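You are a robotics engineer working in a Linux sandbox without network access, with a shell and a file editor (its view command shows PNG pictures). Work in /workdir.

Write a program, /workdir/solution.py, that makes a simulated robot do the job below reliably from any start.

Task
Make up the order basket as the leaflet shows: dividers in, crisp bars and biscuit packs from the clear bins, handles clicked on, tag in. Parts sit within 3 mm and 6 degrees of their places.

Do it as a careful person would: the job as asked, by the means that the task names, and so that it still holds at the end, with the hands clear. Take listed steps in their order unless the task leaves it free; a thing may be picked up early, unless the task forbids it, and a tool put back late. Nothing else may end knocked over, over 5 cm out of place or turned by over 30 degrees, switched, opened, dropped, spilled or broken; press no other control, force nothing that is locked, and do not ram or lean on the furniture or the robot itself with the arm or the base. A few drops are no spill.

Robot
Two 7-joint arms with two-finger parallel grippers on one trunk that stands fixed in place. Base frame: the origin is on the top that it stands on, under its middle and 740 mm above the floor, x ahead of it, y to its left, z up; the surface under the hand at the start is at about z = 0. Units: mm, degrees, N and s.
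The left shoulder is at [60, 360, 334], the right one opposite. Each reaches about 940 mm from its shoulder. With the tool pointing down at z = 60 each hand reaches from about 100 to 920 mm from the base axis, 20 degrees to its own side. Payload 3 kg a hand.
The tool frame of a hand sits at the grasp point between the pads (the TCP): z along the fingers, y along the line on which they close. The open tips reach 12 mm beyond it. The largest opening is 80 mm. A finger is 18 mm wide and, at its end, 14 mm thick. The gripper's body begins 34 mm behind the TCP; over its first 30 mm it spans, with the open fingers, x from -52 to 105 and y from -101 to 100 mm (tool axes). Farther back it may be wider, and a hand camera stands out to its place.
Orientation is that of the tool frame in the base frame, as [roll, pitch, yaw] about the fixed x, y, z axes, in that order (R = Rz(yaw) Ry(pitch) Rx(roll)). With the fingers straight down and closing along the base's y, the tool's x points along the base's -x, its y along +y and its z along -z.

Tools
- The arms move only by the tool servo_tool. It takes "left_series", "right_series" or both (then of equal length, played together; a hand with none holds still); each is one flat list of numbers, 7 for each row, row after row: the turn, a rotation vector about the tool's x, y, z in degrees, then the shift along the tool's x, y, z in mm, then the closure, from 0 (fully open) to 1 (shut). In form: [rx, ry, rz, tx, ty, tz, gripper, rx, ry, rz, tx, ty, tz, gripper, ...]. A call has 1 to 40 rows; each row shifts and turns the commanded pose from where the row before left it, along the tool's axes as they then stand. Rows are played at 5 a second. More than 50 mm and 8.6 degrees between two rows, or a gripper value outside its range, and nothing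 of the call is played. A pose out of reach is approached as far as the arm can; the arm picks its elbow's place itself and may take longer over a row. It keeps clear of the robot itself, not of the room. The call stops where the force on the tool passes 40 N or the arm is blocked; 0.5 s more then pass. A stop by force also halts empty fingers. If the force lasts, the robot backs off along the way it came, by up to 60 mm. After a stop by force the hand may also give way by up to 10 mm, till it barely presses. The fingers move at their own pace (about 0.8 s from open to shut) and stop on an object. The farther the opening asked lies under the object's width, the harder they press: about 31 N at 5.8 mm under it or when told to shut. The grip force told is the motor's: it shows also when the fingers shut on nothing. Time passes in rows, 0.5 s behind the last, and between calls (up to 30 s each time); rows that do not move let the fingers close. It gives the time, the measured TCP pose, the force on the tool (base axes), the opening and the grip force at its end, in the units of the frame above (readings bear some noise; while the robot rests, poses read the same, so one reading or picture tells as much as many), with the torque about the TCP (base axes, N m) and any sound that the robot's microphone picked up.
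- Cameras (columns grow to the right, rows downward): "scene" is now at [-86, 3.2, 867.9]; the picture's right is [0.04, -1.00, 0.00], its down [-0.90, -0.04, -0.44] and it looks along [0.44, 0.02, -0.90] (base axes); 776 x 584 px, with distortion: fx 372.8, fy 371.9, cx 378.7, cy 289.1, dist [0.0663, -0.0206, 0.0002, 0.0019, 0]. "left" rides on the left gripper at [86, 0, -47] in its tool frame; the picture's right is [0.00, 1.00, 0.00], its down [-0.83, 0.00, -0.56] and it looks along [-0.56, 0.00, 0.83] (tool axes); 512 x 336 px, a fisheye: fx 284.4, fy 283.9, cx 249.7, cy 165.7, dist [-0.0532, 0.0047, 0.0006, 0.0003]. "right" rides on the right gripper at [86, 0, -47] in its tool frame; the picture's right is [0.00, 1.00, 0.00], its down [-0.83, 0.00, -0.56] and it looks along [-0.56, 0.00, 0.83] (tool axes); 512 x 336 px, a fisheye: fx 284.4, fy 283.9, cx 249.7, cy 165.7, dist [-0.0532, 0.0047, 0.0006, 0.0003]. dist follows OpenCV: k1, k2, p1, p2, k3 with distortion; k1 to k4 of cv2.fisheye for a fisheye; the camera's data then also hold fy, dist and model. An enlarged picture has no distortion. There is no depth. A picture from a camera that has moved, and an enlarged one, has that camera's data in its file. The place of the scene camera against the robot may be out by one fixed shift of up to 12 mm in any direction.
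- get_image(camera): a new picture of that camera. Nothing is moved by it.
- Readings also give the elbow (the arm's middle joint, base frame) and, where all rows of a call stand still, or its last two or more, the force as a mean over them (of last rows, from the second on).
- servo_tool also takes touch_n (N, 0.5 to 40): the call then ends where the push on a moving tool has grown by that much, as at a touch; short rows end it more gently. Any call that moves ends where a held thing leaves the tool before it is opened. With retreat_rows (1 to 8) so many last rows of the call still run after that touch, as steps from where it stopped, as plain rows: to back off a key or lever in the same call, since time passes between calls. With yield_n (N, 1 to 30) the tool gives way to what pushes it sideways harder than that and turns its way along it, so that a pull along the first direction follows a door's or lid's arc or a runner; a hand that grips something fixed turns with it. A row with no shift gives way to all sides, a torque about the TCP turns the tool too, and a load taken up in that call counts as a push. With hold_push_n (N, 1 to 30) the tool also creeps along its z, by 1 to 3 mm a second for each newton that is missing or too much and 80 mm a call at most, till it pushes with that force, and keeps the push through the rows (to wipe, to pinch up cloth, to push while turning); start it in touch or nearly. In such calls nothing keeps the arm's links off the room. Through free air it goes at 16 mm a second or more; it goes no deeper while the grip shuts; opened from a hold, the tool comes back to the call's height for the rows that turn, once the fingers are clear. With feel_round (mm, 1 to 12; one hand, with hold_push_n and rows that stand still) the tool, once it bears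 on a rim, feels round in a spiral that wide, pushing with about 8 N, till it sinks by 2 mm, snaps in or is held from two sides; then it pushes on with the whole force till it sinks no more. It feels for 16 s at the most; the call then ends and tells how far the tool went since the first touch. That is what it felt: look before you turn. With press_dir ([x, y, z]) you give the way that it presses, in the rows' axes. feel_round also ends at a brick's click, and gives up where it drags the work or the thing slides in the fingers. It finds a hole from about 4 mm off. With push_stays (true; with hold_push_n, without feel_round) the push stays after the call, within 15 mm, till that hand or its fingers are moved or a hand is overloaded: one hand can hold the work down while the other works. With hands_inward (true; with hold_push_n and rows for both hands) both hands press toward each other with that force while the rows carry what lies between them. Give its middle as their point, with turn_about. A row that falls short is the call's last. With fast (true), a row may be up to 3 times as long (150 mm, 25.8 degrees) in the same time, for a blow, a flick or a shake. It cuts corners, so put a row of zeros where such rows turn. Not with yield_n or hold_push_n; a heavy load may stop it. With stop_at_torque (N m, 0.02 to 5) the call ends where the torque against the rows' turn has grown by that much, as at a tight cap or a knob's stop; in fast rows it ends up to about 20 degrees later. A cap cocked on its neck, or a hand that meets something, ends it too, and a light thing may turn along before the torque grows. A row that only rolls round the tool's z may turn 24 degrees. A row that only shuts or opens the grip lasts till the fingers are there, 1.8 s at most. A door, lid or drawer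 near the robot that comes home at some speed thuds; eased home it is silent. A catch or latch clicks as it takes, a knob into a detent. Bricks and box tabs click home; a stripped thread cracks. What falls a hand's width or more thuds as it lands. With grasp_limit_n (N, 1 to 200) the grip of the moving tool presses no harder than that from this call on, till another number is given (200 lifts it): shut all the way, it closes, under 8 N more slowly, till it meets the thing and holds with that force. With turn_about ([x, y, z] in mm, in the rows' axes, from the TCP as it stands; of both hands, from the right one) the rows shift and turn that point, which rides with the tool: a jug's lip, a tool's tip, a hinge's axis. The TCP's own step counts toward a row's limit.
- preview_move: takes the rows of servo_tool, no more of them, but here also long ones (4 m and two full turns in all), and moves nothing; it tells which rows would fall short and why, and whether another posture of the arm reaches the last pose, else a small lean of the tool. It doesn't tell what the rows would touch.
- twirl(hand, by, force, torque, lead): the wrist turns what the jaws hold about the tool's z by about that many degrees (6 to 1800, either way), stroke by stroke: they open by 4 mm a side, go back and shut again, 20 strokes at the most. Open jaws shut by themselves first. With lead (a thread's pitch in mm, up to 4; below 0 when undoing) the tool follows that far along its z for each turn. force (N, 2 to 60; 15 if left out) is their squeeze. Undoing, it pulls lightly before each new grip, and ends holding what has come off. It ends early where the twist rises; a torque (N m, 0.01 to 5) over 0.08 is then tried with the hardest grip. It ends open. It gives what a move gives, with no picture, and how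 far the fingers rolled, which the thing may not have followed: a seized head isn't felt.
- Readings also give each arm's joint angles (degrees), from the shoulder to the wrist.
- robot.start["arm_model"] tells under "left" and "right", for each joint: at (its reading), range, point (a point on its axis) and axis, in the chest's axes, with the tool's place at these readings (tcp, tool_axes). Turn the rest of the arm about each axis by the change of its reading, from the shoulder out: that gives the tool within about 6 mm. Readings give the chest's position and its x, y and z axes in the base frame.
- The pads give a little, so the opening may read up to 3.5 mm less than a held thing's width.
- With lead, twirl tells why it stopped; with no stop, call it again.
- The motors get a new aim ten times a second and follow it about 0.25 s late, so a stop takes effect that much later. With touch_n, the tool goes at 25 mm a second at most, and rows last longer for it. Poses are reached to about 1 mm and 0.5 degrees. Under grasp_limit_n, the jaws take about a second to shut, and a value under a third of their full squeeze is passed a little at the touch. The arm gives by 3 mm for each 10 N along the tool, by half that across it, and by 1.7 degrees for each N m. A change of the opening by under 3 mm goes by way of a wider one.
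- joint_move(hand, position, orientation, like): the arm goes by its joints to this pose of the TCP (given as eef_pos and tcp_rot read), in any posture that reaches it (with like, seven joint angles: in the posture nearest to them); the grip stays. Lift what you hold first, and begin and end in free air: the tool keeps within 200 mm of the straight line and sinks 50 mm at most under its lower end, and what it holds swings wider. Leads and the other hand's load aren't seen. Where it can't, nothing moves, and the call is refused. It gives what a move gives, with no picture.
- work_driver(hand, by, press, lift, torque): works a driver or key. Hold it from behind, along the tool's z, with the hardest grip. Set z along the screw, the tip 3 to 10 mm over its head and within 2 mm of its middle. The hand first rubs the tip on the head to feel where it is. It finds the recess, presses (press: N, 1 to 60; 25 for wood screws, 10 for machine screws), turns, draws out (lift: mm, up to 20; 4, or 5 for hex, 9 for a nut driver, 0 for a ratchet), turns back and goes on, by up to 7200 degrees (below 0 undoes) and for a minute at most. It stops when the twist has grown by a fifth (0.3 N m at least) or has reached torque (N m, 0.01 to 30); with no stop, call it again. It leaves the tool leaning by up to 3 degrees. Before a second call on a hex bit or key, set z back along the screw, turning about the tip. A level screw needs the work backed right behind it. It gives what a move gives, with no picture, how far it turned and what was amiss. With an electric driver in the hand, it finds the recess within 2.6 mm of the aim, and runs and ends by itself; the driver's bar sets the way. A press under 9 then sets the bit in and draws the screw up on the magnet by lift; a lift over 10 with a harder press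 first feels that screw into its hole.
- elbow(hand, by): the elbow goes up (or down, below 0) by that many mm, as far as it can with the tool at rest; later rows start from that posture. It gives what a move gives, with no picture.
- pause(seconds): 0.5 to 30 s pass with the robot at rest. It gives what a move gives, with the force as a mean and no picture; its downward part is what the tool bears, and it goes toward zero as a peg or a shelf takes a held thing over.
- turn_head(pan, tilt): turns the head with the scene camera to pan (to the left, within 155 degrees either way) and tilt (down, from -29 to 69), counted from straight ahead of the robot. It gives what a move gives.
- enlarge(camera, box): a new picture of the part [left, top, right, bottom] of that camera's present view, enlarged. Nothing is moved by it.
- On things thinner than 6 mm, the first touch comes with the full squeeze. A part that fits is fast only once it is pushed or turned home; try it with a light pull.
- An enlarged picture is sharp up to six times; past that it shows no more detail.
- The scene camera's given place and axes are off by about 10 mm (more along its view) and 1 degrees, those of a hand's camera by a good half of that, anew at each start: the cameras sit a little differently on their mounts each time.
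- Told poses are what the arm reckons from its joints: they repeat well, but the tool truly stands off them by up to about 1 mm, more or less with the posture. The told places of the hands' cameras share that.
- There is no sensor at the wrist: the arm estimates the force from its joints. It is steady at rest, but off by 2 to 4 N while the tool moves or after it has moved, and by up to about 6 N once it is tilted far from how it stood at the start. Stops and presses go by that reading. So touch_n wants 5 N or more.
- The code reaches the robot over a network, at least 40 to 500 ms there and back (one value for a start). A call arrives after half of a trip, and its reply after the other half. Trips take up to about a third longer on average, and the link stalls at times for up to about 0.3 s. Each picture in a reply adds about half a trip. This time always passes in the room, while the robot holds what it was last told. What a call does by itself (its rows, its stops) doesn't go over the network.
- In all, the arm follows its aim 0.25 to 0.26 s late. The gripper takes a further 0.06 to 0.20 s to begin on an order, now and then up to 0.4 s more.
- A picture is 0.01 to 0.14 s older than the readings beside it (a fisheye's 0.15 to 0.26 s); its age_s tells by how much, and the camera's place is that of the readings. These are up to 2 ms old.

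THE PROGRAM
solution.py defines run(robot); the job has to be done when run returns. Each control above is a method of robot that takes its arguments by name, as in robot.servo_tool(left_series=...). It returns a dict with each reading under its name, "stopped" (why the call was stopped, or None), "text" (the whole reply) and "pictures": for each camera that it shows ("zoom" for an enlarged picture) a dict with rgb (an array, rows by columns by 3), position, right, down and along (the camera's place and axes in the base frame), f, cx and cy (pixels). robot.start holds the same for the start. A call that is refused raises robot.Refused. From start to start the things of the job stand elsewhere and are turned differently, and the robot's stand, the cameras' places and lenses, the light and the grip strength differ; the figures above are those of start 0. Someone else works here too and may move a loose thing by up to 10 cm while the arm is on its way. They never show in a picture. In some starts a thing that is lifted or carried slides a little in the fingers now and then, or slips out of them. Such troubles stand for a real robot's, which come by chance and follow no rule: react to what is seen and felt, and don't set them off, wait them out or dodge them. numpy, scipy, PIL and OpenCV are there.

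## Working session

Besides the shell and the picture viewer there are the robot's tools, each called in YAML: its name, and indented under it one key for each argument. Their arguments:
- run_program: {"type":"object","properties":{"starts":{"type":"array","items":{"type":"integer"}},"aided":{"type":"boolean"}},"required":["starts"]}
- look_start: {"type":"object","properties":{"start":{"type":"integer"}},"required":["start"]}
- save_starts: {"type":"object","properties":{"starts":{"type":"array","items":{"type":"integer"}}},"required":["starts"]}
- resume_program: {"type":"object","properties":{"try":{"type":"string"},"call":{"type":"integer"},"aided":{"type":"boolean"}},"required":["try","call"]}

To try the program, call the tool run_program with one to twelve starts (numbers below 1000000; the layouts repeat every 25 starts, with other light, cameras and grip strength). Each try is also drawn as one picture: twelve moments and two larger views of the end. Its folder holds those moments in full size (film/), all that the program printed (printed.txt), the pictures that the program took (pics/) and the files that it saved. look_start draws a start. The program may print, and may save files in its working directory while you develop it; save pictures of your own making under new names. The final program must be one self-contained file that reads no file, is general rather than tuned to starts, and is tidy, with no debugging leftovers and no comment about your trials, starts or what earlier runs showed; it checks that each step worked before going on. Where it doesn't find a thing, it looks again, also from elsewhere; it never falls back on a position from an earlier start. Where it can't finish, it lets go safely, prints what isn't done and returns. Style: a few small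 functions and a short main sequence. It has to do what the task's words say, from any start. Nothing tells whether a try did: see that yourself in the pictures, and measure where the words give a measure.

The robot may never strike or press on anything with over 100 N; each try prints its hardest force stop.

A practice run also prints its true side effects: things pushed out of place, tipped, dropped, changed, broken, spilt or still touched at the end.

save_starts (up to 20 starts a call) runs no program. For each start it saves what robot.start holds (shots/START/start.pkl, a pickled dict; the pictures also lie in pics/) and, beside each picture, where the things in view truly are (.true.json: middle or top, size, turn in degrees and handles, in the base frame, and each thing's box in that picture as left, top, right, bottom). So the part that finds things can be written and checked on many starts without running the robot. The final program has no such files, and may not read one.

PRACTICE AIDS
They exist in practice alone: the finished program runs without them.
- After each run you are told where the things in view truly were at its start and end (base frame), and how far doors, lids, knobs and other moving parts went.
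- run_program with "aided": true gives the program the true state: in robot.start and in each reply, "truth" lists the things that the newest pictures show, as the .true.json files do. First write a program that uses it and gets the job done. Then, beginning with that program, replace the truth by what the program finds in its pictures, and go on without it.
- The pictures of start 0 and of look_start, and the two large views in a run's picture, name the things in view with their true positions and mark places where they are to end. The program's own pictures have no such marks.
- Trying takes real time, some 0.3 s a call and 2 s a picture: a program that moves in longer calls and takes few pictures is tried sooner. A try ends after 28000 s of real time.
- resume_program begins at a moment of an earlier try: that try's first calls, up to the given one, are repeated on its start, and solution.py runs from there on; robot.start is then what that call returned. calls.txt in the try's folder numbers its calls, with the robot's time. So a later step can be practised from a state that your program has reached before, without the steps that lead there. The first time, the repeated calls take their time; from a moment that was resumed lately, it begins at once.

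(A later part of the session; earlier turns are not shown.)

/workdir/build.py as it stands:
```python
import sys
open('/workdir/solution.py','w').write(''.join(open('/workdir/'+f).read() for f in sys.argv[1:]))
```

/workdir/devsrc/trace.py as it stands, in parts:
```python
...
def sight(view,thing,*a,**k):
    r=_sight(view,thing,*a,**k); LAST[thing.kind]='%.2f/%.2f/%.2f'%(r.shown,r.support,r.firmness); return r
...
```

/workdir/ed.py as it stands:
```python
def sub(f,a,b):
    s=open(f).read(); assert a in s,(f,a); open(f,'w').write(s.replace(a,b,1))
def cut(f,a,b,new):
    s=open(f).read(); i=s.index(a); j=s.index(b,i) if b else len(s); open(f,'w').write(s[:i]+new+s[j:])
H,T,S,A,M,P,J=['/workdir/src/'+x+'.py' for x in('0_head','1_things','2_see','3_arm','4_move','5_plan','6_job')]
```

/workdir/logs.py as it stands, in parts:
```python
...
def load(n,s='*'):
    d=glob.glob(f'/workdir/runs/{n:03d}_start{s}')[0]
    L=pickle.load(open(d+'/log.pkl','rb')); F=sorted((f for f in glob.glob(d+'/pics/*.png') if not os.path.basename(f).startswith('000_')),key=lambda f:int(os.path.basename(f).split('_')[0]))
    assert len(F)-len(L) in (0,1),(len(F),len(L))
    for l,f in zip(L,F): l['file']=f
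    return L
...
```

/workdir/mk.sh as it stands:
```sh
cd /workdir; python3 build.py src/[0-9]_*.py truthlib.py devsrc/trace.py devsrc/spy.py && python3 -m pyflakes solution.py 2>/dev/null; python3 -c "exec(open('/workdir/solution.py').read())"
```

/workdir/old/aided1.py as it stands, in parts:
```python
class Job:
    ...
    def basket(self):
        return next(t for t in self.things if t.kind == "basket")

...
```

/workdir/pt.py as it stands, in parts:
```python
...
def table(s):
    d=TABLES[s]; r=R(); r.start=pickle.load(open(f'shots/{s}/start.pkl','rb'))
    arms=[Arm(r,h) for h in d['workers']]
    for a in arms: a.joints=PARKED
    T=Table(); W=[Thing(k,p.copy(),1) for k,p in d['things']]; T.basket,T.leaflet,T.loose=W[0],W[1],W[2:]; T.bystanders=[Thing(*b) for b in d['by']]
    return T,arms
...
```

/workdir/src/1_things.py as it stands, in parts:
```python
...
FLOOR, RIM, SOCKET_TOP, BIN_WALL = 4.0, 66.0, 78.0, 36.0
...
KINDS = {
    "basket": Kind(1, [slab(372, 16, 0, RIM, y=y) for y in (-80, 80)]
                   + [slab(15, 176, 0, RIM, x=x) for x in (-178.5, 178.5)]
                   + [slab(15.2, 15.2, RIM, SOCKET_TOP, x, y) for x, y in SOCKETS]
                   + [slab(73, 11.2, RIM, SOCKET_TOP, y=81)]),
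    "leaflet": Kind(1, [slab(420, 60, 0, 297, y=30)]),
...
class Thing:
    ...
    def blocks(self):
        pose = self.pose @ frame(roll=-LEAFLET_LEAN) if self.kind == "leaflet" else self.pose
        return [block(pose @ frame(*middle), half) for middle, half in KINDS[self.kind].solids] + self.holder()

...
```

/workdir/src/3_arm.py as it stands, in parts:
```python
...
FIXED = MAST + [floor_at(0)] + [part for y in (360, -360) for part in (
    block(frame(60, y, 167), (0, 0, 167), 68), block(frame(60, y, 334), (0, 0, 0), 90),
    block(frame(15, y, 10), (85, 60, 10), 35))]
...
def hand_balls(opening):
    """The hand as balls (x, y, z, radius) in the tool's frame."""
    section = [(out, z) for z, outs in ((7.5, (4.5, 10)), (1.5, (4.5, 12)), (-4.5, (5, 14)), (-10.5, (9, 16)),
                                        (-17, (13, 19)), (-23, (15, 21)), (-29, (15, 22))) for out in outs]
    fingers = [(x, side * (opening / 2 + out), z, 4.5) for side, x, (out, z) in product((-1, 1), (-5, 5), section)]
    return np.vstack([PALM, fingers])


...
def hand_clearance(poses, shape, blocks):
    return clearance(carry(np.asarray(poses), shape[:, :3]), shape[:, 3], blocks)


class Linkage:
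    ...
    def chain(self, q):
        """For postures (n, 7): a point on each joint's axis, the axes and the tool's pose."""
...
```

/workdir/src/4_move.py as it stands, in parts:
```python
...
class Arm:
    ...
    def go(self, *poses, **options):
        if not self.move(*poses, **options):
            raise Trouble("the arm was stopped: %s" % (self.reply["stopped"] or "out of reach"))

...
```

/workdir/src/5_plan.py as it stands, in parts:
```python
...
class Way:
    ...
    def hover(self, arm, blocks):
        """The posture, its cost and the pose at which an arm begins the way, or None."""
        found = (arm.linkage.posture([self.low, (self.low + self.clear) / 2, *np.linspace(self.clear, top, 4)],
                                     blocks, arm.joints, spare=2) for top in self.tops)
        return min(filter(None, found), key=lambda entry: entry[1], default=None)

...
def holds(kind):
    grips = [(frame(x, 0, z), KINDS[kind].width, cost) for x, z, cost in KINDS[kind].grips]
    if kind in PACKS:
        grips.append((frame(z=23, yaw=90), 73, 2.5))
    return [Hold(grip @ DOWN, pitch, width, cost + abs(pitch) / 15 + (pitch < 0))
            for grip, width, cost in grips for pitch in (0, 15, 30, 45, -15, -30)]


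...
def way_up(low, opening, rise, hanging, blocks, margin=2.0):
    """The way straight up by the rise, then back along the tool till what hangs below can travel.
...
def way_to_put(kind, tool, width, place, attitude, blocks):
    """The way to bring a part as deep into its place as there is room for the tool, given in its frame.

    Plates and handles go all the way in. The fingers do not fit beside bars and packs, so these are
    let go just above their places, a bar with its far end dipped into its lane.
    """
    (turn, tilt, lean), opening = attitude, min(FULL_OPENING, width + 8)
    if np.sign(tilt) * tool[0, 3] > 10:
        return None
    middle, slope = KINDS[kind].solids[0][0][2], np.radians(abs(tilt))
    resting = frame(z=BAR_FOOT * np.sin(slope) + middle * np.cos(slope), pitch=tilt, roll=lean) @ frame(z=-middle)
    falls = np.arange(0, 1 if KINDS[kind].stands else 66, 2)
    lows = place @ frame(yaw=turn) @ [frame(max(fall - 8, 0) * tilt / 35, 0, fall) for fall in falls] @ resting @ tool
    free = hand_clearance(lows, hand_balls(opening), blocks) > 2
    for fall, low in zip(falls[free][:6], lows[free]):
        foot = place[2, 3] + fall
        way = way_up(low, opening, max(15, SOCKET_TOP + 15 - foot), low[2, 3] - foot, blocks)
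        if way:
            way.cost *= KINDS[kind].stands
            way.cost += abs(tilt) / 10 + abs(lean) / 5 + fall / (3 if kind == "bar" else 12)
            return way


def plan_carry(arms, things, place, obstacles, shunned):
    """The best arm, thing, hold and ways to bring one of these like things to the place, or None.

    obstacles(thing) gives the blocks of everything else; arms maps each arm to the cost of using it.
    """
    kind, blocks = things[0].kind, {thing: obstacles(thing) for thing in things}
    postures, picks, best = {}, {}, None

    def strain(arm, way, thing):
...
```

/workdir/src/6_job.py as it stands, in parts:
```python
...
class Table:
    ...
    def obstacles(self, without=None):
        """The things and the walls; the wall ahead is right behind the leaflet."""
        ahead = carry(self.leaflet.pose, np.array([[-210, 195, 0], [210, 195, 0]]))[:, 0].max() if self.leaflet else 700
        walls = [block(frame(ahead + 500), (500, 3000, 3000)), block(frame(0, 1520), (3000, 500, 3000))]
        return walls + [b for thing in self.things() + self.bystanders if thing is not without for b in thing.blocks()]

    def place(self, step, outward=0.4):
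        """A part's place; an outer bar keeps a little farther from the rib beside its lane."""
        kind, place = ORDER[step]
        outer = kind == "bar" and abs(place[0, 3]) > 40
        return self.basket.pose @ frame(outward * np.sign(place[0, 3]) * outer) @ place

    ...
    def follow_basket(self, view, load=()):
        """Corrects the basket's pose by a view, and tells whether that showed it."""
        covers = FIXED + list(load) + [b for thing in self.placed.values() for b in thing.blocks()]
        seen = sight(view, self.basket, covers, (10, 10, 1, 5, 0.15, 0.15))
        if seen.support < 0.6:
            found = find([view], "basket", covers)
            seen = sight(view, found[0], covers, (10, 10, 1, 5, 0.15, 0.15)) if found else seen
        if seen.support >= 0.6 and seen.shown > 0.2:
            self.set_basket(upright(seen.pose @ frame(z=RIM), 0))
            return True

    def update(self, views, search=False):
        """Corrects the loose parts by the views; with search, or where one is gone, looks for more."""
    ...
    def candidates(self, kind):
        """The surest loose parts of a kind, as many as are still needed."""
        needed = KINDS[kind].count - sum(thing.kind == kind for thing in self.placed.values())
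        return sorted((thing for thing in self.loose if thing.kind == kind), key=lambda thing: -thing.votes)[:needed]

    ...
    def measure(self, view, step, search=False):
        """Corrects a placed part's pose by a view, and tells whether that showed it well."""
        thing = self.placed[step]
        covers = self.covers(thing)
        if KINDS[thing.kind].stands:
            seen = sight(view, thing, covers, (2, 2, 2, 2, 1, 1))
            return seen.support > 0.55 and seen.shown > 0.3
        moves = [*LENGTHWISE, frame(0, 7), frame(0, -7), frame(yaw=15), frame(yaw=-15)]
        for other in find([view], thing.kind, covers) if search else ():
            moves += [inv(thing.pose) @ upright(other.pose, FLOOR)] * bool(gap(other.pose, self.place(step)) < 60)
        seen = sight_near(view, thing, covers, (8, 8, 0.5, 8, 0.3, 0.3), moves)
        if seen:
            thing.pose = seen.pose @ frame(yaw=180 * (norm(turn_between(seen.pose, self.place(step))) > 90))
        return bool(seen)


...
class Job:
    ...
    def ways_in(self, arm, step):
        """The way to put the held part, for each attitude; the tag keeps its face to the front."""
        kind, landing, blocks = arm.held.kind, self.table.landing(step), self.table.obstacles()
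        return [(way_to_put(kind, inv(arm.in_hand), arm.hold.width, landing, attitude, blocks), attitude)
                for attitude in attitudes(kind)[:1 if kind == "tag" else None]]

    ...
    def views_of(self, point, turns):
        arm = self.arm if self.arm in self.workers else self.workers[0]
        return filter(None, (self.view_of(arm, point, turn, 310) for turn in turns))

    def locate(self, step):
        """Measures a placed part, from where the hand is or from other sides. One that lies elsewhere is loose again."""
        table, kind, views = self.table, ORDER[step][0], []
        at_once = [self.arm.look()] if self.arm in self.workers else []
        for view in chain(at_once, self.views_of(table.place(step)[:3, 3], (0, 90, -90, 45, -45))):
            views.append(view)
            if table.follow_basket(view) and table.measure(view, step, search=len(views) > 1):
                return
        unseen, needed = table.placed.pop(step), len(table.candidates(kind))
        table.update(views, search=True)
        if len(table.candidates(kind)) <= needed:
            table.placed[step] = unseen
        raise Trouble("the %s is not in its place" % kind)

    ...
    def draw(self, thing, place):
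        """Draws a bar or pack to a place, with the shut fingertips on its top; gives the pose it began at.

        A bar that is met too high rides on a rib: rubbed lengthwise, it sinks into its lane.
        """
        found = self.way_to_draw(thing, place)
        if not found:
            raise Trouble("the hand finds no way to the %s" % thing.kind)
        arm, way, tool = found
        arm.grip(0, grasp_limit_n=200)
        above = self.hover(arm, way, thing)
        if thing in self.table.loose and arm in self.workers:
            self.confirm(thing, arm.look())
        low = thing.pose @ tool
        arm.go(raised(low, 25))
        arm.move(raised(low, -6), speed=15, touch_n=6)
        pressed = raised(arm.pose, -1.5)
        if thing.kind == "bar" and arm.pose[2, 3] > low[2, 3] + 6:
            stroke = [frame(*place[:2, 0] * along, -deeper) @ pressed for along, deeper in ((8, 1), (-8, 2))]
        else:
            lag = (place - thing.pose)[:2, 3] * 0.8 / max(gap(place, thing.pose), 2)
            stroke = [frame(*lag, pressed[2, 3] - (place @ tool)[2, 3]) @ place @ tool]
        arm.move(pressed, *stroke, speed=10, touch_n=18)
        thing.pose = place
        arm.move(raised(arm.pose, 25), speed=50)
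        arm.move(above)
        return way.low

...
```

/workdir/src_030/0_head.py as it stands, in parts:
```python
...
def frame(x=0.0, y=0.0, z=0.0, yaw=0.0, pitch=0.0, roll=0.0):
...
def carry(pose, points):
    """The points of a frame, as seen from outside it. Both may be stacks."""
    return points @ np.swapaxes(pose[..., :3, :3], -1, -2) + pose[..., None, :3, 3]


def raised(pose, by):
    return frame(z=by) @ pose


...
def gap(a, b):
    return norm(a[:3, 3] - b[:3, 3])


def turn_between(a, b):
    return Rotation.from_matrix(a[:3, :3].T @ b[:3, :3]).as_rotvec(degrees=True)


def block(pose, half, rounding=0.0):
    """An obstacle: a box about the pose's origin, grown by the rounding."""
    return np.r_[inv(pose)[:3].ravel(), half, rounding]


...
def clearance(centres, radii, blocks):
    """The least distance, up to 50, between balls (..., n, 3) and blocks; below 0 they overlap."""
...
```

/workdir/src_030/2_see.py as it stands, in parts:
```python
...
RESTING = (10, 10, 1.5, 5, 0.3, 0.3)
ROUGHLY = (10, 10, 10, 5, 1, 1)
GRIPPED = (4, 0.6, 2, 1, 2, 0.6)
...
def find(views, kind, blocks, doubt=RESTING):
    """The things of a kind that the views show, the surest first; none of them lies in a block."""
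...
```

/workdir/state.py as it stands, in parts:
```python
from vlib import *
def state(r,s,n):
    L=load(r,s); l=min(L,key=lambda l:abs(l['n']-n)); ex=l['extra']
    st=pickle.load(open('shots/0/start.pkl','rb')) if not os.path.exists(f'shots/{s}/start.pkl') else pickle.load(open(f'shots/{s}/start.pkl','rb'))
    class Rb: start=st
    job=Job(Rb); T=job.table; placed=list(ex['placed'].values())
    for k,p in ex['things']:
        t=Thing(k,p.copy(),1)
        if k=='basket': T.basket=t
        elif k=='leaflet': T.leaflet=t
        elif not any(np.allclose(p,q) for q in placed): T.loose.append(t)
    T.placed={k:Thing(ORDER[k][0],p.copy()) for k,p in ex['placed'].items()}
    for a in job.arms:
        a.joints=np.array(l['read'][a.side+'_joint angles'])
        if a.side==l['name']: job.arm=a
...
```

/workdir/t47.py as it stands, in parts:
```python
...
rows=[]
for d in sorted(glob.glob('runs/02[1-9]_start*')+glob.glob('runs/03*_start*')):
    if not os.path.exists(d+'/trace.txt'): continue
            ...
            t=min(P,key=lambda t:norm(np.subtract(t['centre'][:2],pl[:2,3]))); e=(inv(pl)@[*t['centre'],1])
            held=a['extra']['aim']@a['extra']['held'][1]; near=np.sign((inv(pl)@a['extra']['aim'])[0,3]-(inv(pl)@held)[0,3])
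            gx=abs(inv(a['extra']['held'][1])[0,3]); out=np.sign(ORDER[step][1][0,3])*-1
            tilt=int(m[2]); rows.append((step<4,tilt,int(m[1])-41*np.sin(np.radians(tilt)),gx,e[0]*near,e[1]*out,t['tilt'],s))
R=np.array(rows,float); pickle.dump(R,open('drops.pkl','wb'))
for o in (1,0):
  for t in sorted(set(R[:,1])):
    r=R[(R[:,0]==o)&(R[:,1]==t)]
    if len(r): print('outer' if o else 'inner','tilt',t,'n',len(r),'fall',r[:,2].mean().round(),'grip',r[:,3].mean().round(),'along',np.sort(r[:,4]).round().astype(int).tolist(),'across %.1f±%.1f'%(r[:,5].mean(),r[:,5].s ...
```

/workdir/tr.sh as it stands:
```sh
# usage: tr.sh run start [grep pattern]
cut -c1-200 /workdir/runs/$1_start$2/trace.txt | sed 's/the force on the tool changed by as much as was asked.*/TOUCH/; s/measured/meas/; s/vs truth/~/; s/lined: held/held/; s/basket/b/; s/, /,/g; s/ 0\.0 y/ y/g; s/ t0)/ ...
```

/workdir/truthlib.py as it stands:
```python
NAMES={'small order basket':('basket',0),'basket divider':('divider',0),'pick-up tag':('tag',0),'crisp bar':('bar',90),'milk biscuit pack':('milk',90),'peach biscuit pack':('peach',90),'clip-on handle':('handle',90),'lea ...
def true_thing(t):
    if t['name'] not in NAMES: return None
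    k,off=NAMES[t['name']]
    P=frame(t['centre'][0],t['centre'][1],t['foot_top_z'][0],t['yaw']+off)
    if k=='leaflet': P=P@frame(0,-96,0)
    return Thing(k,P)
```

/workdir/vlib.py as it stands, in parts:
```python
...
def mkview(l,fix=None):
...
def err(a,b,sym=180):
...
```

View /workdir/v/a.png

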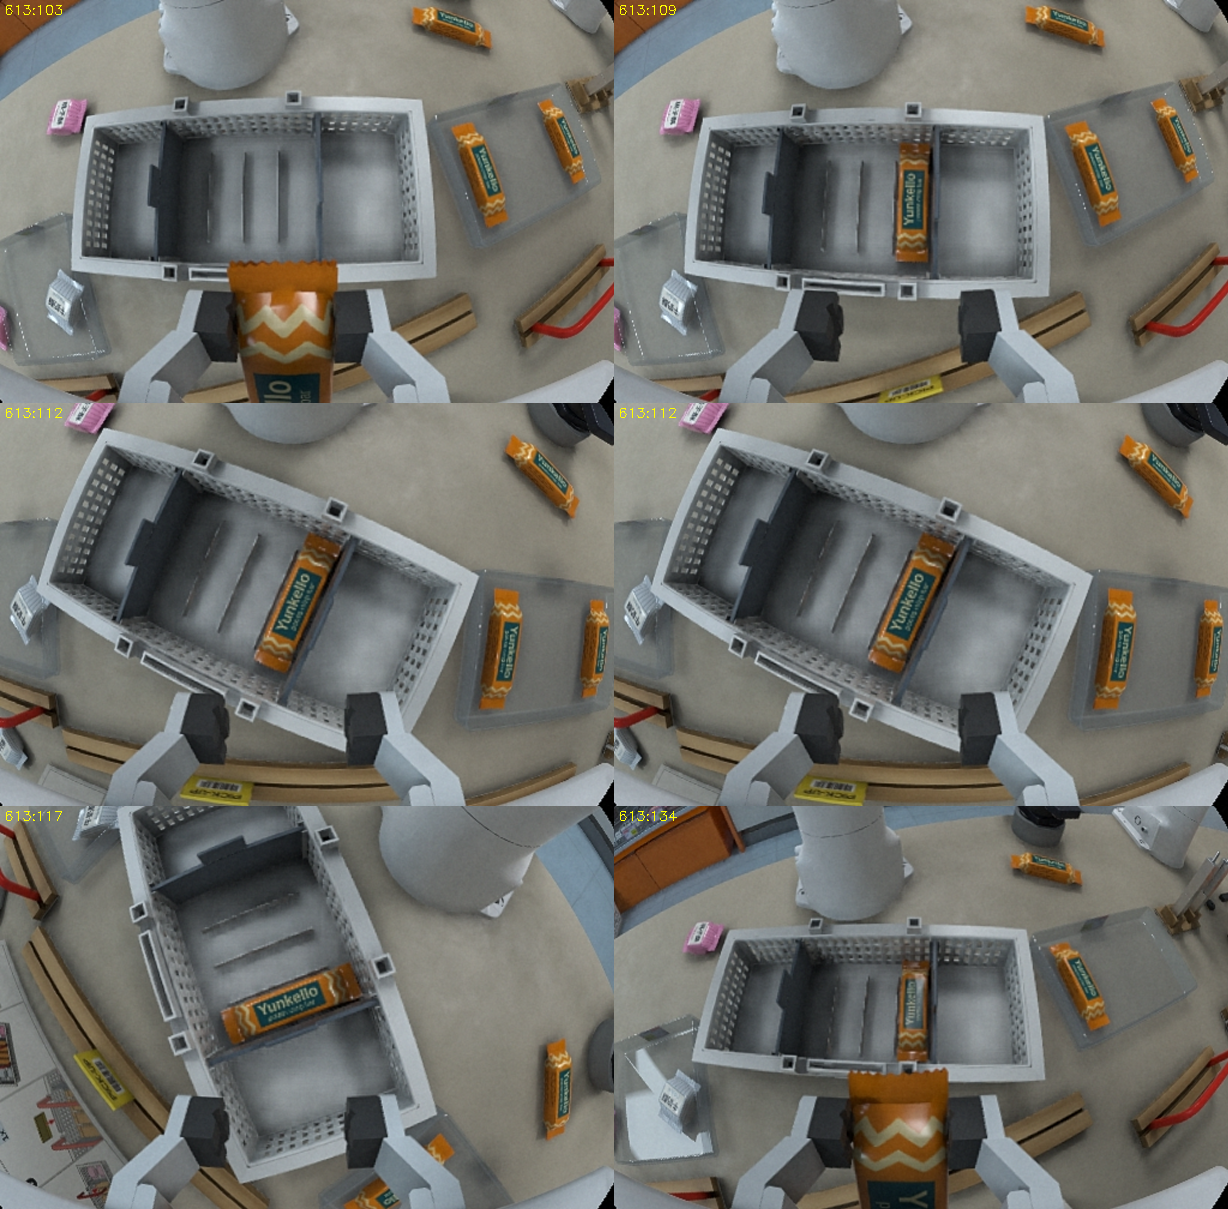

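```bash
cd /workdir && grep -h "lined" runs/03*/trace.txt | sed -E 's/.* basket ([0-9.]+)\/([0-9.]+)\/.*/\1 \2/' | awk '{n++; if($1<=0.2||$2<0.6){f++; print}} END{print n,f}' | sort | uniq -c | tail -30; cat > t57.py <<'EOF'
from state import *
import glob,re
# basket shifts during puts
rows=[]
for d in sorted(glob.glob('runs/03[12]_start*')):
    n,s=map(int,re.findall(r'\d+',d)); L=load(n,s); txt=open(d+'/trace.txt').read()
    for a,b in zip(L,L[1:]):
        B=[[true_thing(t).pose for t in l['truth'] if 'order basket' in t['name']] for l in (a,b)]
        if all(B) and gap(B[0][0],B[1][0])>2.5:
            m=re.search(r'\[%d t=\d+\]\s+lined.*(fall.*)'%a['n'],txt); h=a['extra']['held']
            print(s,a['n'],a['tag'][:14],h and h[0],(B[1][0]-B[0][0])[:2,3],m and m[1],'lean %.0f'%np.degrees(np.arccos(-a['extra']['aim'][2,2]-1e-9)))
EOF
OMP_NUM_THREADS=1 python3 t57.py | grep -v "divider"
```

```text
      1 0.11 0.86
      1 0.11 0.98
      1 0.12 0.67
      1 0.14 0.63
      1 0.14 0.75
      1 0.14 0.89
      1 0.14 0.98
      1 0.15 0.79
      1 0.15 0.82
      1 0.15 0.91
      1 0.15 0.98
      1 0.16 0.81
      1 0.16 0.88
      1 0.18 0.67
      1 0.18 0.83
      1 0.18 0.87
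      2 0.18 0.94
      1 0.19 0.77
      1 0.19 0.79
      1 0.19 0.92
      1 0.19 0.93
      1 0.20 0.82
      2 0.20 0.92
      1 0.48 0.43
      1 0.49 0.59
      1 0.53 0.56
      1 0.56 0.58
      1 0.82 0.24
      1 0.82 0.57
      1 612 32
513 229 locate<settle< None [2. 2.] None lean 30
513 261 locate<settle< None [3. 3.] None lean 10
601 171 line_up<put<co bar [11. -2.] fall 28 tilt 30 cam 0/1 lean 15
609 444 line_up<put<co handle [-2.  2.] fall -0 tilt 0 cam 0/-1 lean 0
613 103 line_up<put<co bar [12. -1.] fall 28 tilt 30 cam 0/-1 lean 45
613 257 line_up<put<co bar [-6.  1.] fall 26 tilt 30 cam 180/-1 lean 15
613 268 look_at<view_o None [ 4. -2.] None lean 34
616 127 line_up<put<co bar [-3. -1.] fall 34 tilt 24 cam 0/1 lean 15
616 205 line_up<put<co bar [4. 0.] fall 0 tilt 30 cam 180/0 lean 30
616 558 line_up<put<co tag [ 2. -4.] fall 0 tilt 0 cam 0/-1 lean 15
```

```bash
cd /workdir && cat > t58.py <<'EOF'
from state import *
import sys
r,s,n,step=map(int,sys.argv[1:5])
job,l=state(r,s,n); T=job.table; a=job.arm; a.held=Thing('bar',np.eye(4)); a.in_hand=l['extra']['held'][1]; a.hold=holds('bar')[0]
aim=l['extra']['aim']
ways=[(norm(turn_between(w.low,aim)),w,t) for w,t in job.ways_in(a,step) if w]; _,w,t=min(ways,key=lambda e:e[0]); print(t,_)
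L=load(r,s); nx=[x for x in L if x['n']>l['n']][0]; B=[true_thing(t).pose for t in nx['truth'] if 'order basket' in t['name']][0]
hb=hand_balls(38); P=carry(w.low,hb[:,:3])
for name,pose in (('before',T.basket.pose),('after',B)):
    bl=Thing('basket',pose).blocks()+[b for k,v in T.placed.items() for b in Thing(v.kind,pose@inv(T.basket.pose)@v.pose).blocks()]
    c=np.array([[clearance(P[i:i+1],hb[i:i+1,3],[b]) for b in bl] for i in range(len(hb))])
    print(name)
    for i in np.argsort(c.min(1))[:6]: print('  ',hb[i],c[i].min().round(1),'block',c[i].argmin())
    # corners of blocks in tool frame
    print('  socket tops in tool frame',carry(inv(w.low)@pose,np.array([[-56,81+7.6*k,78] for k in (-1,1)]+[[-30,75.4,78],[-56,72,66],[-56,88,66]])).round().tolist())
print(inv(T.basket.pose)@w.low)
EOF
python3 t58.py 32 613 103 2
```

```text
(0, 30, 0) 0.0
before
   [-5.  23.5  7.5  4.5] 3.2 block 10
   [-5.  29.   7.5  4.5] 5.4 block 10
   [-5.  23.5  1.5  4.5] 7.4 block 10
   [-5.  31.   1.5  4.5] 10.0 block 10
   [ 5.  23.5  7.5  4.5] 11.3 block 10
   [-5.  24.  -4.5  4.5] 11.7 block 10
  socket tops in tool frame [[-77.0, -2.0, -51.0], [-88.0, -2.0, -62.0], [-78.0, -28.0, -52.0], [-84.0, -2.0, -41.0], [-96.0, -2.0, -53.0]]
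after
   [-5.  23.5  1.5  4.5] 11.0 block 10
   [-5.  23.5  7.5  4.5] 11.6 block 10
   [-5.  31.   1.5  4.5] 11.9 block 10
   [-5.  29.   7.5  4.5] 12.0 block 10
   [-5.  24.  -4.5  4.5] 12.6 block 10
   [-5.  33.  -4.5  4.5] 14.0 block 10
  socket tops in tool frame [[-87.0, -3.0, -61.0], [-98.0, -3.0, -72.0], [-88.0, -29.0, -62.0], [-95.0, -3.0, -52.0], [-106.0, -3.0, -63.0]]
[[ -0.    -1.    -0.   -58.25]
 [ -0.71   0.    -0.71 -16.99]
 [  0.71   0.    -0.71  96.47]
 [  0.     0.     0.     1.  ]]
```

```bash
cd /workdir && sh tr.sh 032 601 | head -32 | tail -29 | cut -c1-200; grep -h "lined" runs/03[12]*/trace.txt | grep -E "tilt (6|12|18|24|30)" | sed -E 's/.*(fall [-0-9]+ tilt [0-9]+).*/\1/' | sed 's/-0/0/' | sort -k4n -k2n | uniq -c | awk '{printf "%s×%s/%s ", $1,$5,$3}'
```

```text
[59 t=121] PICK divider [479.3,251.1] right cost 1.0 [0.0,62.0] 0 4 (0,0,0)
[70 t=177]   seen (-0.2 0.3 y-0.1)
[76 t=189]   picked 3.7
[78 t=193]   held 0.77/0.87/0.84 (-0.9 0.8 y-0.1) slid [0.0,0.0,-0.1] pitch -0.0 b 0.99/0.75/0.59 (0.5 1.9 y-0.6) fall 0 tilt 0 cam 180/0
[80 t=195]   held 0.71/0.89/0.82 (-1.7 0.5 y0.4) slid [0.0,0.0,-0.1] pitch -0.0 b 0.76/0.75/0.62 (0.2 0.7 y-0.0) fall 0 tilt 0 cam 180/0
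[83 t=207]   lowered True (0,0) [-2.3,1.0,0.0] [2.1,0.5,-0.2]
[87 t=213]   meas divider True 0.96/0.80/0.61 [0.0,0.0,0.0] yaw 0.0 ~ (-0.5 -1.0 y0.6) b 0.99/0.71/0.60 (1.0 1.3 y0.6)
[87 t=213] PICK divider [495.4,-19.8] right cost 0.4 [0.0,62.0] 0 4 (0,0,0)
[92 t=225]   seen (0.2 0.2 y-0.1)
   [98 servo_tool t=235] {'stopped': 'stopped in row 1 (right hand): the held thing left the tool'}
Step 2: the arm was stopped: stopped in row 1 (right hand): the held thing left the tool; the commanded pose is now the meas one
[99 t=238] PICK divider [497.2,-18.2] left cost 1.0 [0.0,62.0] 0 4 (180,0,0)
[107 t=259]   seen (1.8 -0.6 y-0.3)
[113 t=272]   picked 3.7
[116 t=278]   held 0.59/0.69/0.65 (1.2 -1.0 1.0 y-0.4) slid [-0.0,0.0,0.5] pitch -0.0 b 0.91/0.70/0.59 (0.4 -0.0 y0.6) fall 0 tilt 0 cam 0/0
[118 t=281]   held 0.62/0.46/0.43 (0.9 -0.4 1.0 y-0.4) slid [-0.0,0.0,0.5] pitch -0.0 b 0.72/0.81/0.79 (-0.3 0.8 y0.3) fall 0 tilt 0 cam 0/0
[121 t=292]   lowered True (0,0) [-2.1,-1.2,0.0] [0.1,0.7,2.5]
[125 t=298]   meas divider True 0.98/0.78/0.68 [-0.0,0.0,0.0] yaw 0.0 ~ (0.3 -0.4 y-0.4) b 0.92/0.72/0.59 (0.4 -0.2 y-0.4)
[125 t=298] PICK bar [584.1,346.6] left cost 8.3 [45.0,27.0] 0 30 (180,0,0)
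[129 t=323]   seen (0.0 1.2 2.0 y0.2)
[135 t=336]   picked 29.6
[138 t=342]   held 0.48/0.79/0.72 (0.4 -0.9 1.2 y-1.1 t24) slid [-1.3,0.4,-1.0] pitch -2.1 b 0.86/0.74/0.69 (2.5 -1.0 y-0.5) fall 10 tilt 24 cam 0/-1
[144 t=354]   meas bar True 1.00/0.72/0.69 [-6.0,0.4,-0.1] yaw 1.6 ~ (-0.3 -2.0 -0.1 y1.2) b 1.00/0.77/0.65 (2.1 -0.7 y-0.5)
[154 t=379]   drawn r [-50.0,28.0] yaw 52 lean 0 dz 0.4
[155 t=379]   meas bar True 1.00/0.74/0.70 [0.5,-0.4,0.1] yaw -2.4 ~ (0.8 -0.1 0.1 y-0.4) b 0.80/0.76/0.57 (0.4 0.4 y-0.0)
[155 t=379] PICK bar [283.3,501.3] left cost 7.2 [-45.0,27.0] 15 30 (0,0,0)
[161 t=405]   bin [297.5,485.8] -89.8 [([297.0,487.0],-90.0)]
[161 t=405]   seen (-0.5 1.5 -2.0 y-0.1)
[167 t=418]   picked 29.6
16×12/0 2×12/2 3×12/28 11×18/0 1×18/2 1×18/4 1×18/20 2×24/0 1×24/2 6×24/10 3×24/12 2×24/34 3×30/0 7×30/2 9×30/4 10×30/6 11×30/8 1×30/20 2×30/24 1×30/26 3×30/28 
```

```bash
cd /workdir && sh tr.sh 032 601 | sed -n 33,38p | cut -c1-200; cat > t59.py <<'EOF'
from state import *
import sys
for spec in sys.argv[1:]:
    r,s,n,step=map(int,spec.split(':'))
    job,l=state(r,s,n); T=job.table; a=job.arm; a.held=Thing('bar',np.eye(4)); a.in_hand=l['extra']['held'][1]; a.hold=holds('bar')[0]
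    print(spec,a.side,'tool in bar',inv(a.in_hand)[:3,3],'pitch',np.degrees(np.arcsin(inv(a.in_hand)[0,2])).round())
    for w,t in job.ways_in(a,step):
        if w:
            h=w.hover(a,T.obstacles()); fall=carry(w.low@a.in_hand,np.array([[41,0,0],[-41,0,0]]))[:,2].min()-4
            print('  ',t,'fall %.0f cost %.1f'%(fall,w.cost),h and round(h[1],1))
EOF
python3 t59.py 32:601:171:3 32:613:103:2
```

```text
[171 t=426]   held 0.85/0.91/0.83 (-1.3 -1.4 -0.0 y-1.2 t30) slid [-1.2,-0.6,1.5] pitch -0.2 b 0.48/0.61/0.50 (1.9 -1.1 y-0.4) fall 28 tilt 30 cam 0/1
[177 t=438]   meas bar False 0.54/0.74/0.43 [0.0,0.0,0.0] yaw 0.0 ~ (5.7 -0.8 y2.3) b 0.55/0.69/0.52 (1.9 -1.7 y-0.7)
[180 t=446]   meas bar True 1.00/0.73/0.70 [-7.5,-1.6,-0.1] yaw -2.8 ~ (-0.8 -1.9 -0.1 y-0.5) b 0.72/0.77/0.58 (1.4 -0.7 y-0.6)
[191 t=477]   drawn r [49.0,-24.0] yaw 47 lean 0 dz 0.3
[192 t=477]   meas bar True 0.75/0.91/0.75 [-0.1,1.1,-0.1] yaw -0.7 ~ (-0.1 -0.3 -0.1 y0.1) b 0.83/0.82/0.64 (-0.2 -0.6 y-0.3)
[198 t=517]   bin [296.0,486.7] -89.4 [([296.0,487.0],-90.0)]
32:601:171:3 left tool in bar [-45.    0.   27.2] pitch 15.0
   (0, 0, 0) fall 44 cost 14.7 2.1
   (0, 6, 0) fall 36 cost 12.6 1.4
   (0, 12, 0) fall 26 cost 9.9 1.0
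   (0, 18, 0) fall 18 cost 7.8 0.7
   (0, 24, 0) fall 12 cost 6.4 0.3
   (0, 30, 0) fall 8 cost 5.7 0.4
   (180, 0, 0) fall 44 cost 14.7 0.2
   (180, 6, 0) fall 36 cost 12.6 0.2
   (180, 12, 0) fall 26 cost 9.9 0.2
   (180, 18, 0) fall 18 cost 7.8 0.2
   (180, 24, 0) fall 12 cost 6.4 0.2
   (180, 30, 0) fall 8 cost 5.7 0.5
32:613:103:2 right tool in bar [-45.    0.   27.1] pitch -15.0
   (0, 0, 0) fall 44 cost 14.7 None
   (0, 6, 0) fall 36 cost 12.6 None
   (0, 12, 0) fall 28 cost 10.5 None
   (0, 18, 0) fall 40 cost 15.1 2.1
   (0, 24, 0) fall 32 cost 13.1 1.0
   (0, 30, 0) fall 26 cost 11.7 0.1
   (180, 0, 0) fall 44 cost 14.7 None
   (180, 6, 0) fall 36 cost 12.6 None
   (180, 12, 0) fall 28 cost 10.5 None
```

```bash
cd /workdir && sed -e "s#glob.glob('runs/02\[1-9\]_start\*')+glob.glob('runs/03\*_start\*')#glob.glob('runs/03[1-9]_start*')#; s/fall (\\\\d+)/fall -?(\\\\d+)/; s/int(m\[1\])-41\*np.sin(np.radians(tilt))/int(m[1])/" t47.py > t60.py && python3 - <<'EOF'
import re
s=open('/workdir/t60.py').read()
s=s[:s.index('for o in (1,0)')]+'''
for t in sorted(set(R[:,1])):
    r=R[R[:,1]==t]
    for f in sorted(set(r[:,2])):
        q=r[r[:,2]==f]; print('tilt',t,'fall',f,'shift %.0f'%(max(f-8,0)*t/35),'along(+ toward grip)',[('o' if a[0] else 'i')+'%d:%.0f'%(a[3].round(-1)//10,a[4]) for a in q])
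for o in (1,0): print('across',R[R[:,0]==o,5].mean(),R[R[:,0]==o,5].std())
'''
s=s.replace("near=np.sign((inv(pl)@a['extra']['aim'])[0,3]-(inv(pl)@held)[0,3])","near=np.sign((inv(pl)@held)[0,0]*held[2,0])")
open('/workdir/t60.py','w').write(s)
EOF
OMP_NUM_THREADS=1 python3 t60.py | tr -d "'"
```

```text
tilt 12.0 fall 0.0 shift 0 along(+ toward grip) [i4:-1, i4:-2, i5:-2, i4:-2, i4:1, i4:-2, i4:-3, i4:-3, i4:-4, i4:-2, i4:-1, i4:-2, i5:-2, i4:-4, i5:0, i4:-3]
tilt 12.0 fall 2.0 shift 0 along(+ toward grip) [i4:-2, i4:-2]
tilt 12.0 fall 28.0 shift 7 along(+ toward grip) [o4:3, o4:-7, o4:5]
tilt 18.0 fall 0.0 shift 0 along(+ toward grip) [i4:-2, i2:-3, i4:-3, i2:-4, i4:-3, i4:-3, i4:-1, i2:-1, i2:-1, i2:-3, i4:-2]
tilt 18.0 fall 2.0 shift 0 along(+ toward grip) [i4:-3]
tilt 18.0 fall 4.0 shift 0 along(+ toward grip) [i2:4]
tilt 18.0 fall 20.0 shift 6 along(+ toward grip) [o4:2]
tilt 24.0 fall 0.0 shift 0 along(+ toward grip) [i2:-2, i0:-2]
tilt 24.0 fall 2.0 shift 0 along(+ toward grip) [i4:2]
tilt 24.0 fall 10.0 shift 1 along(+ toward grip) [o4:3, o4:5, o4:3, o4:6, o4:5, o4:-0]
tilt 24.0 fall 12.0 shift 3 along(+ toward grip) [o4:-3, o4:7, o4:6]
tilt 24.0 fall 34.0 shift 18 along(+ toward grip) [o4:10, o4:9]
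tilt 30.0 fall 0.0 shift 0 along(+ toward grip) [i2:3, i2:-3, i0:7]
tilt 30.0 fall 2.0 shift 0 along(+ toward grip) [o4:-7, i2:3, o4:2, i2:5, i2:1, i2:2, o4:-0]
tilt 30.0 fall 4.0 shift 0 along(+ toward grip) [i2:4, o4:-1, i0:2, o4:1, o4:1, o4:1, o4:7, o4:-7, i0:-0]
tilt 30.0 fall 6.0 shift 0 along(+ toward grip) [o4:4, o5:1, o4:5, i0:1, o4:3, o4:5, o4:4, o4:-2, o4:4]
tilt 30.0 fall 8.0 shift 0 along(+ toward grip) [o4:1, o4:5, o4:6, o4:4, o4:3, o4:-1, o5:4, o5:6, o4:1, o4:8, o4:2]
tilt 30.0 fall 20.0 shift 10 along(+ toward grip) [o4:2]
tilt 30.0 fall 24.0 shift 14 along(+ toward grip) [o4:7, o4:2]
tilt 30.0 fall 26.0 shift 15 along(+ toward grip) [o4:-7]
tilt 30.0 fall 28.0 shift 17 along(+ toward grip) [o4:8, o4:6, o4:8]
across 1.4436079350516549 1.6864899885335018
across -0.13330567680492728 1.1029957588535155
```

```bash
cd /workdir && cat > e34.py <<'EOF'
from ed import *
cut(P,'    falls = np.arange(0, 1 if KINDS','def plan_carry','''    stages = sorted(product(range(0, 1 if KINDS[kind].stands else 66, 2), (0, 3, 6) if tilt else (0,)), key=sum)
    lows = place @ frame(yaw=turn) @ [frame(np.clip(fall - 2, 0, 16) * tilt / 45 - back * np.sign(tilt), 0, fall)
                                      for fall, back in stages] @ resting @ tool
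    for index in np.flatnonzero(hand_clearance(lows, hand_balls(opening), blocks) > 2)[:9]:
        (fall, back), low = stages[index], lows[index]
        foot = place[2, 3] + fall
        way = way_up(low, opening, max(15, SOCKET_TOP + 15 - foot), low[2, 3] - foot, blocks)
        if way:
            way.cost *= KINDS[kind].stands
            way.cost += abs(tilt) / 10 + abs(lean) / 5 + back / 6 + fall / (3 if kind == "bar" else 12)
            return way


''')
sub(P,'''    let go just above their places, a bar with its far end dipped into its lane.
''','''    let go just above their places, a bar with its far end dipped into its lane. A bar that falls
    slews back toward its upper end, so it is held a little ahead where there is room.
''')
sub(J,'found = find([view], "basket", covers)','found = find([view], "basket", FIXED)')
EOF
python3 e34.py && sh mk.sh && python3 t59.py 32:601:171:3 32:613:103:2 && cat > t61.py <<'EOF'
from state import *
for n in (109,112,117,120,134,200,249,257):
    job,l=state(32,613,n); T=job.table; v=mkview(l); B=[true_thing(t).pose for t in l['truth'] if 'order basket' in t['name']]
    h=l['extra']['held']
    r=T.follow_basket(v,Thing(h[0],l['extra']['aim']@h[1]).blocks() if h else ()); print(n,r,B and err(T.basket.pose,B[0],360))
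EOF
OMP_NUM_THREADS=1 python3 t61.py
```

```text
32:601:171:3 left tool in bar [-45.    0.   27.2] pitch 15.0
   (0, 0, 0) fall 44 cost 14.7 2.1
   (0, 6, 0) fall 36 cost 12.6 1.5
   (0, 12, 0) fall 26 cost 9.9 1.0
   (0, 18, 0) fall 18 cost 7.8 0.6
   (0, 24, 0) fall 12 cost 6.9 0.3
   (0, 30, 0) fall 6 cost 5.5 0.4
   (180, 0, 0) fall 44 cost 14.7 0.2
   (180, 6, 0) fall 36 cost 12.6 0.2
   (180, 12, 0) fall 26 cost 9.9 0.2
   (180, 18, 0) fall 18 cost 7.8 0.2
   (180, 24, 0) fall 12 cost 6.9 0.2
   (180, 30, 0) fall 6 cost 5.5 0.5
32:613:103:2 right tool in bar [-45.    0.   27.1] pitch -15.0
   (0, 0, 0) fall 44 cost 14.7 None
   (0, 6, 0) fall 36 cost 12.6 None
   (0, 12, 0) fall 28 cost 10.5 None
   (0, 18, 0) fall 20 cost 9.0 2.8
   (0, 24, 0) fall 12 cost 7.4 1.8
   (0, 30, 0) fall 6 cost 6.0 0.8
   (180, 0, 0) fall 44 cost 14.7 None
   (180, 6, 0) fall 36 cost 12.6 None
   (180, 12, 0) fall 28 cost 10.5 None
109 True [ 0.22 -1.79  0.   -0.33]
112 True [ 0.23 -0.09  0.   -0.22]
117 True [ 0.37 -0.61  0.   -0.35]
120 True [-0.02 -0.38  0.    0.04]
134 True [ 1.41 -0.65  0.   -0.05]
200 True [ 1.97 -1.24  0.    0.14]
249 True [ 0.09 -0.51  0.   -0.02]
257 True [-0.38  0.32  0.   -0.28]
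```

```bash
cd /workdir && cat > e35.py <<'EOF'
from ed import *
cut(J,'        seen = sight(view, self.basket, covers','        if seen.support >= 0.6 and','''        seen = sight(view, self.basket, covers, STANDING)
        for found in find([view], "basket", FIXED) if seen.support < 0.7 else ():
            found.pose = nearer_way_round(found.pose, self.basket.pose)
            seen = max(seen, sight(view, found, covers, STANDING), key=lambda seen: seen.support)
''')
sub(S,'ROUGHLY = (10','STANDING = (10, 10, 1, 5, 0.15, 0.15)\nROUGHLY = (10')
sub(J,'thing.pose = seen.pose @ frame(yaw=180 * (norm(turn_between(seen.pose, self.place(step))) > 90))','thing.pose = nearer_way_round(seen.pose, self.place(step))')
sub(H,'def block(pose','''def nearer_way_round(pose, other):
    return pose @ frame(yaw=180 * (norm(turn_between(pose, other)) > 90))


def block(pose''')
cut(J,'        for view in chain(at_once','        if len(table.candidates(kind)) <= needed','''        other_sides = self.views_of(table.place(step)[:3, 3], (0, 90, -90, 45, -45))
        for view in filter(table.follow_basket, chain(at_once, other_sides)):
            views.append(view)
            if table.measure(view, step, search=len(views) > 1):
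                return
        unseen, needed = table.placed.pop(step), len(table.candidates(kind))
        table.update(views, search=True)
        table.loose = [thing for thing in table.loose if thing.kind != kind or gap(thing.pose, unseen.pose) > 40]
''')
sub(J,'arm.go(raised(low, 25))','arm.go(raised(low, 36))')
sub(J,'arm.pose[2, 3] > low[2, 3] + 6:','6 < arm.pose[2, 3] - low[2, 3] < 18:')
EOF
python3 e35.py && sh mk.sh && OMP_NUM_THREADS=1 python3 t61.py; for s in 610 615; do grep -B3 -A2 "Step.*out of reach" runs/032_start$s/trace.txt | cut -c1-220; done
```

```text
109 True [ 0.22 -1.79  0.   -0.33]
112 True [ 0.23 -0.09  0.   -0.22]
117 True [ 0.37 -0.61  0.   -0.35]
120 True [-0.02 -0.38  0.    0.04]
134 True [ 1.41 -0.65  0.   -0.05]
200 True [ 1.97 -1.24  0.    0.14]
249 True [ 0.09 -0.51  0.   -0.02]
257 True [-0.38  0.32  0.   -0.28]
   [453 servo_tool t=940] {'stopped': 'stopped in row 12 (right hand): TOUCH'}
   [454 servo_tool t=942] {'heard': 'snap'}
[454 t=942]   lowered True (0, 0) [-1.1, 1.0, -1.4] [-5.4, -0.6, 11.8]
Step 11: the arm was stopped: out of reach
[458 t=946]   measured handle True 0.98/0.95/0.77 [0.0, 0.0, 0.0] yaw -0.0 vs truth (0.8 -0.5 0.0 y0.3 t0) basket 0.96/0.81/0.76 (0.2 0.9 0.0 y0.3 t0)
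[458 t=946] PICK handle [461.2, 459.2] left cost 1.1 [16.0, 87.0] 0 10 (0, 0, 0)
[282 t=683]   measured milk True 1.00/0.73/0.69 [-4.5, -6.1, 0.1] yaw -6.5 vs truth (-0.4 -1.5 0.1 y0.6 t0) basket 0.88/0.80/0.66 (-0.1 -1.1 0.0 y0.1 t0)
[288 t=703]   low hover 125.0 slant 22.8 [-56.0, 2.0, 57.0, 159.0, 162.0, -29.0, -206.0]
   [289 servo_tool t=704] {'right hand out of reach, approached as far as the arm can': "row 2 (row 2: the arm would meet the robot's body; short by 20.0 mm and 0.0 degrees)"}
Step 8: the arm was stopped: out of reach
   [290 servo_tool t=707] {'right hand out of reach, approached as far as the arm can': 'row 4 (row 4: joint 5, 6, 7 at its end (1 is at the shoulder); short by 18.0 mm and 0.0 degrees)'}
[291 t=707]   measured milk True 0.96/0.75/0.67 [-4.5, -6.3, 0.3] yaw -6.2 vs truth (0.1 -0.1 0.3 y1.0 t0) basket 0.45/0.70/0.57 (0.4 0.7 0.0 y0.2 t0)
```

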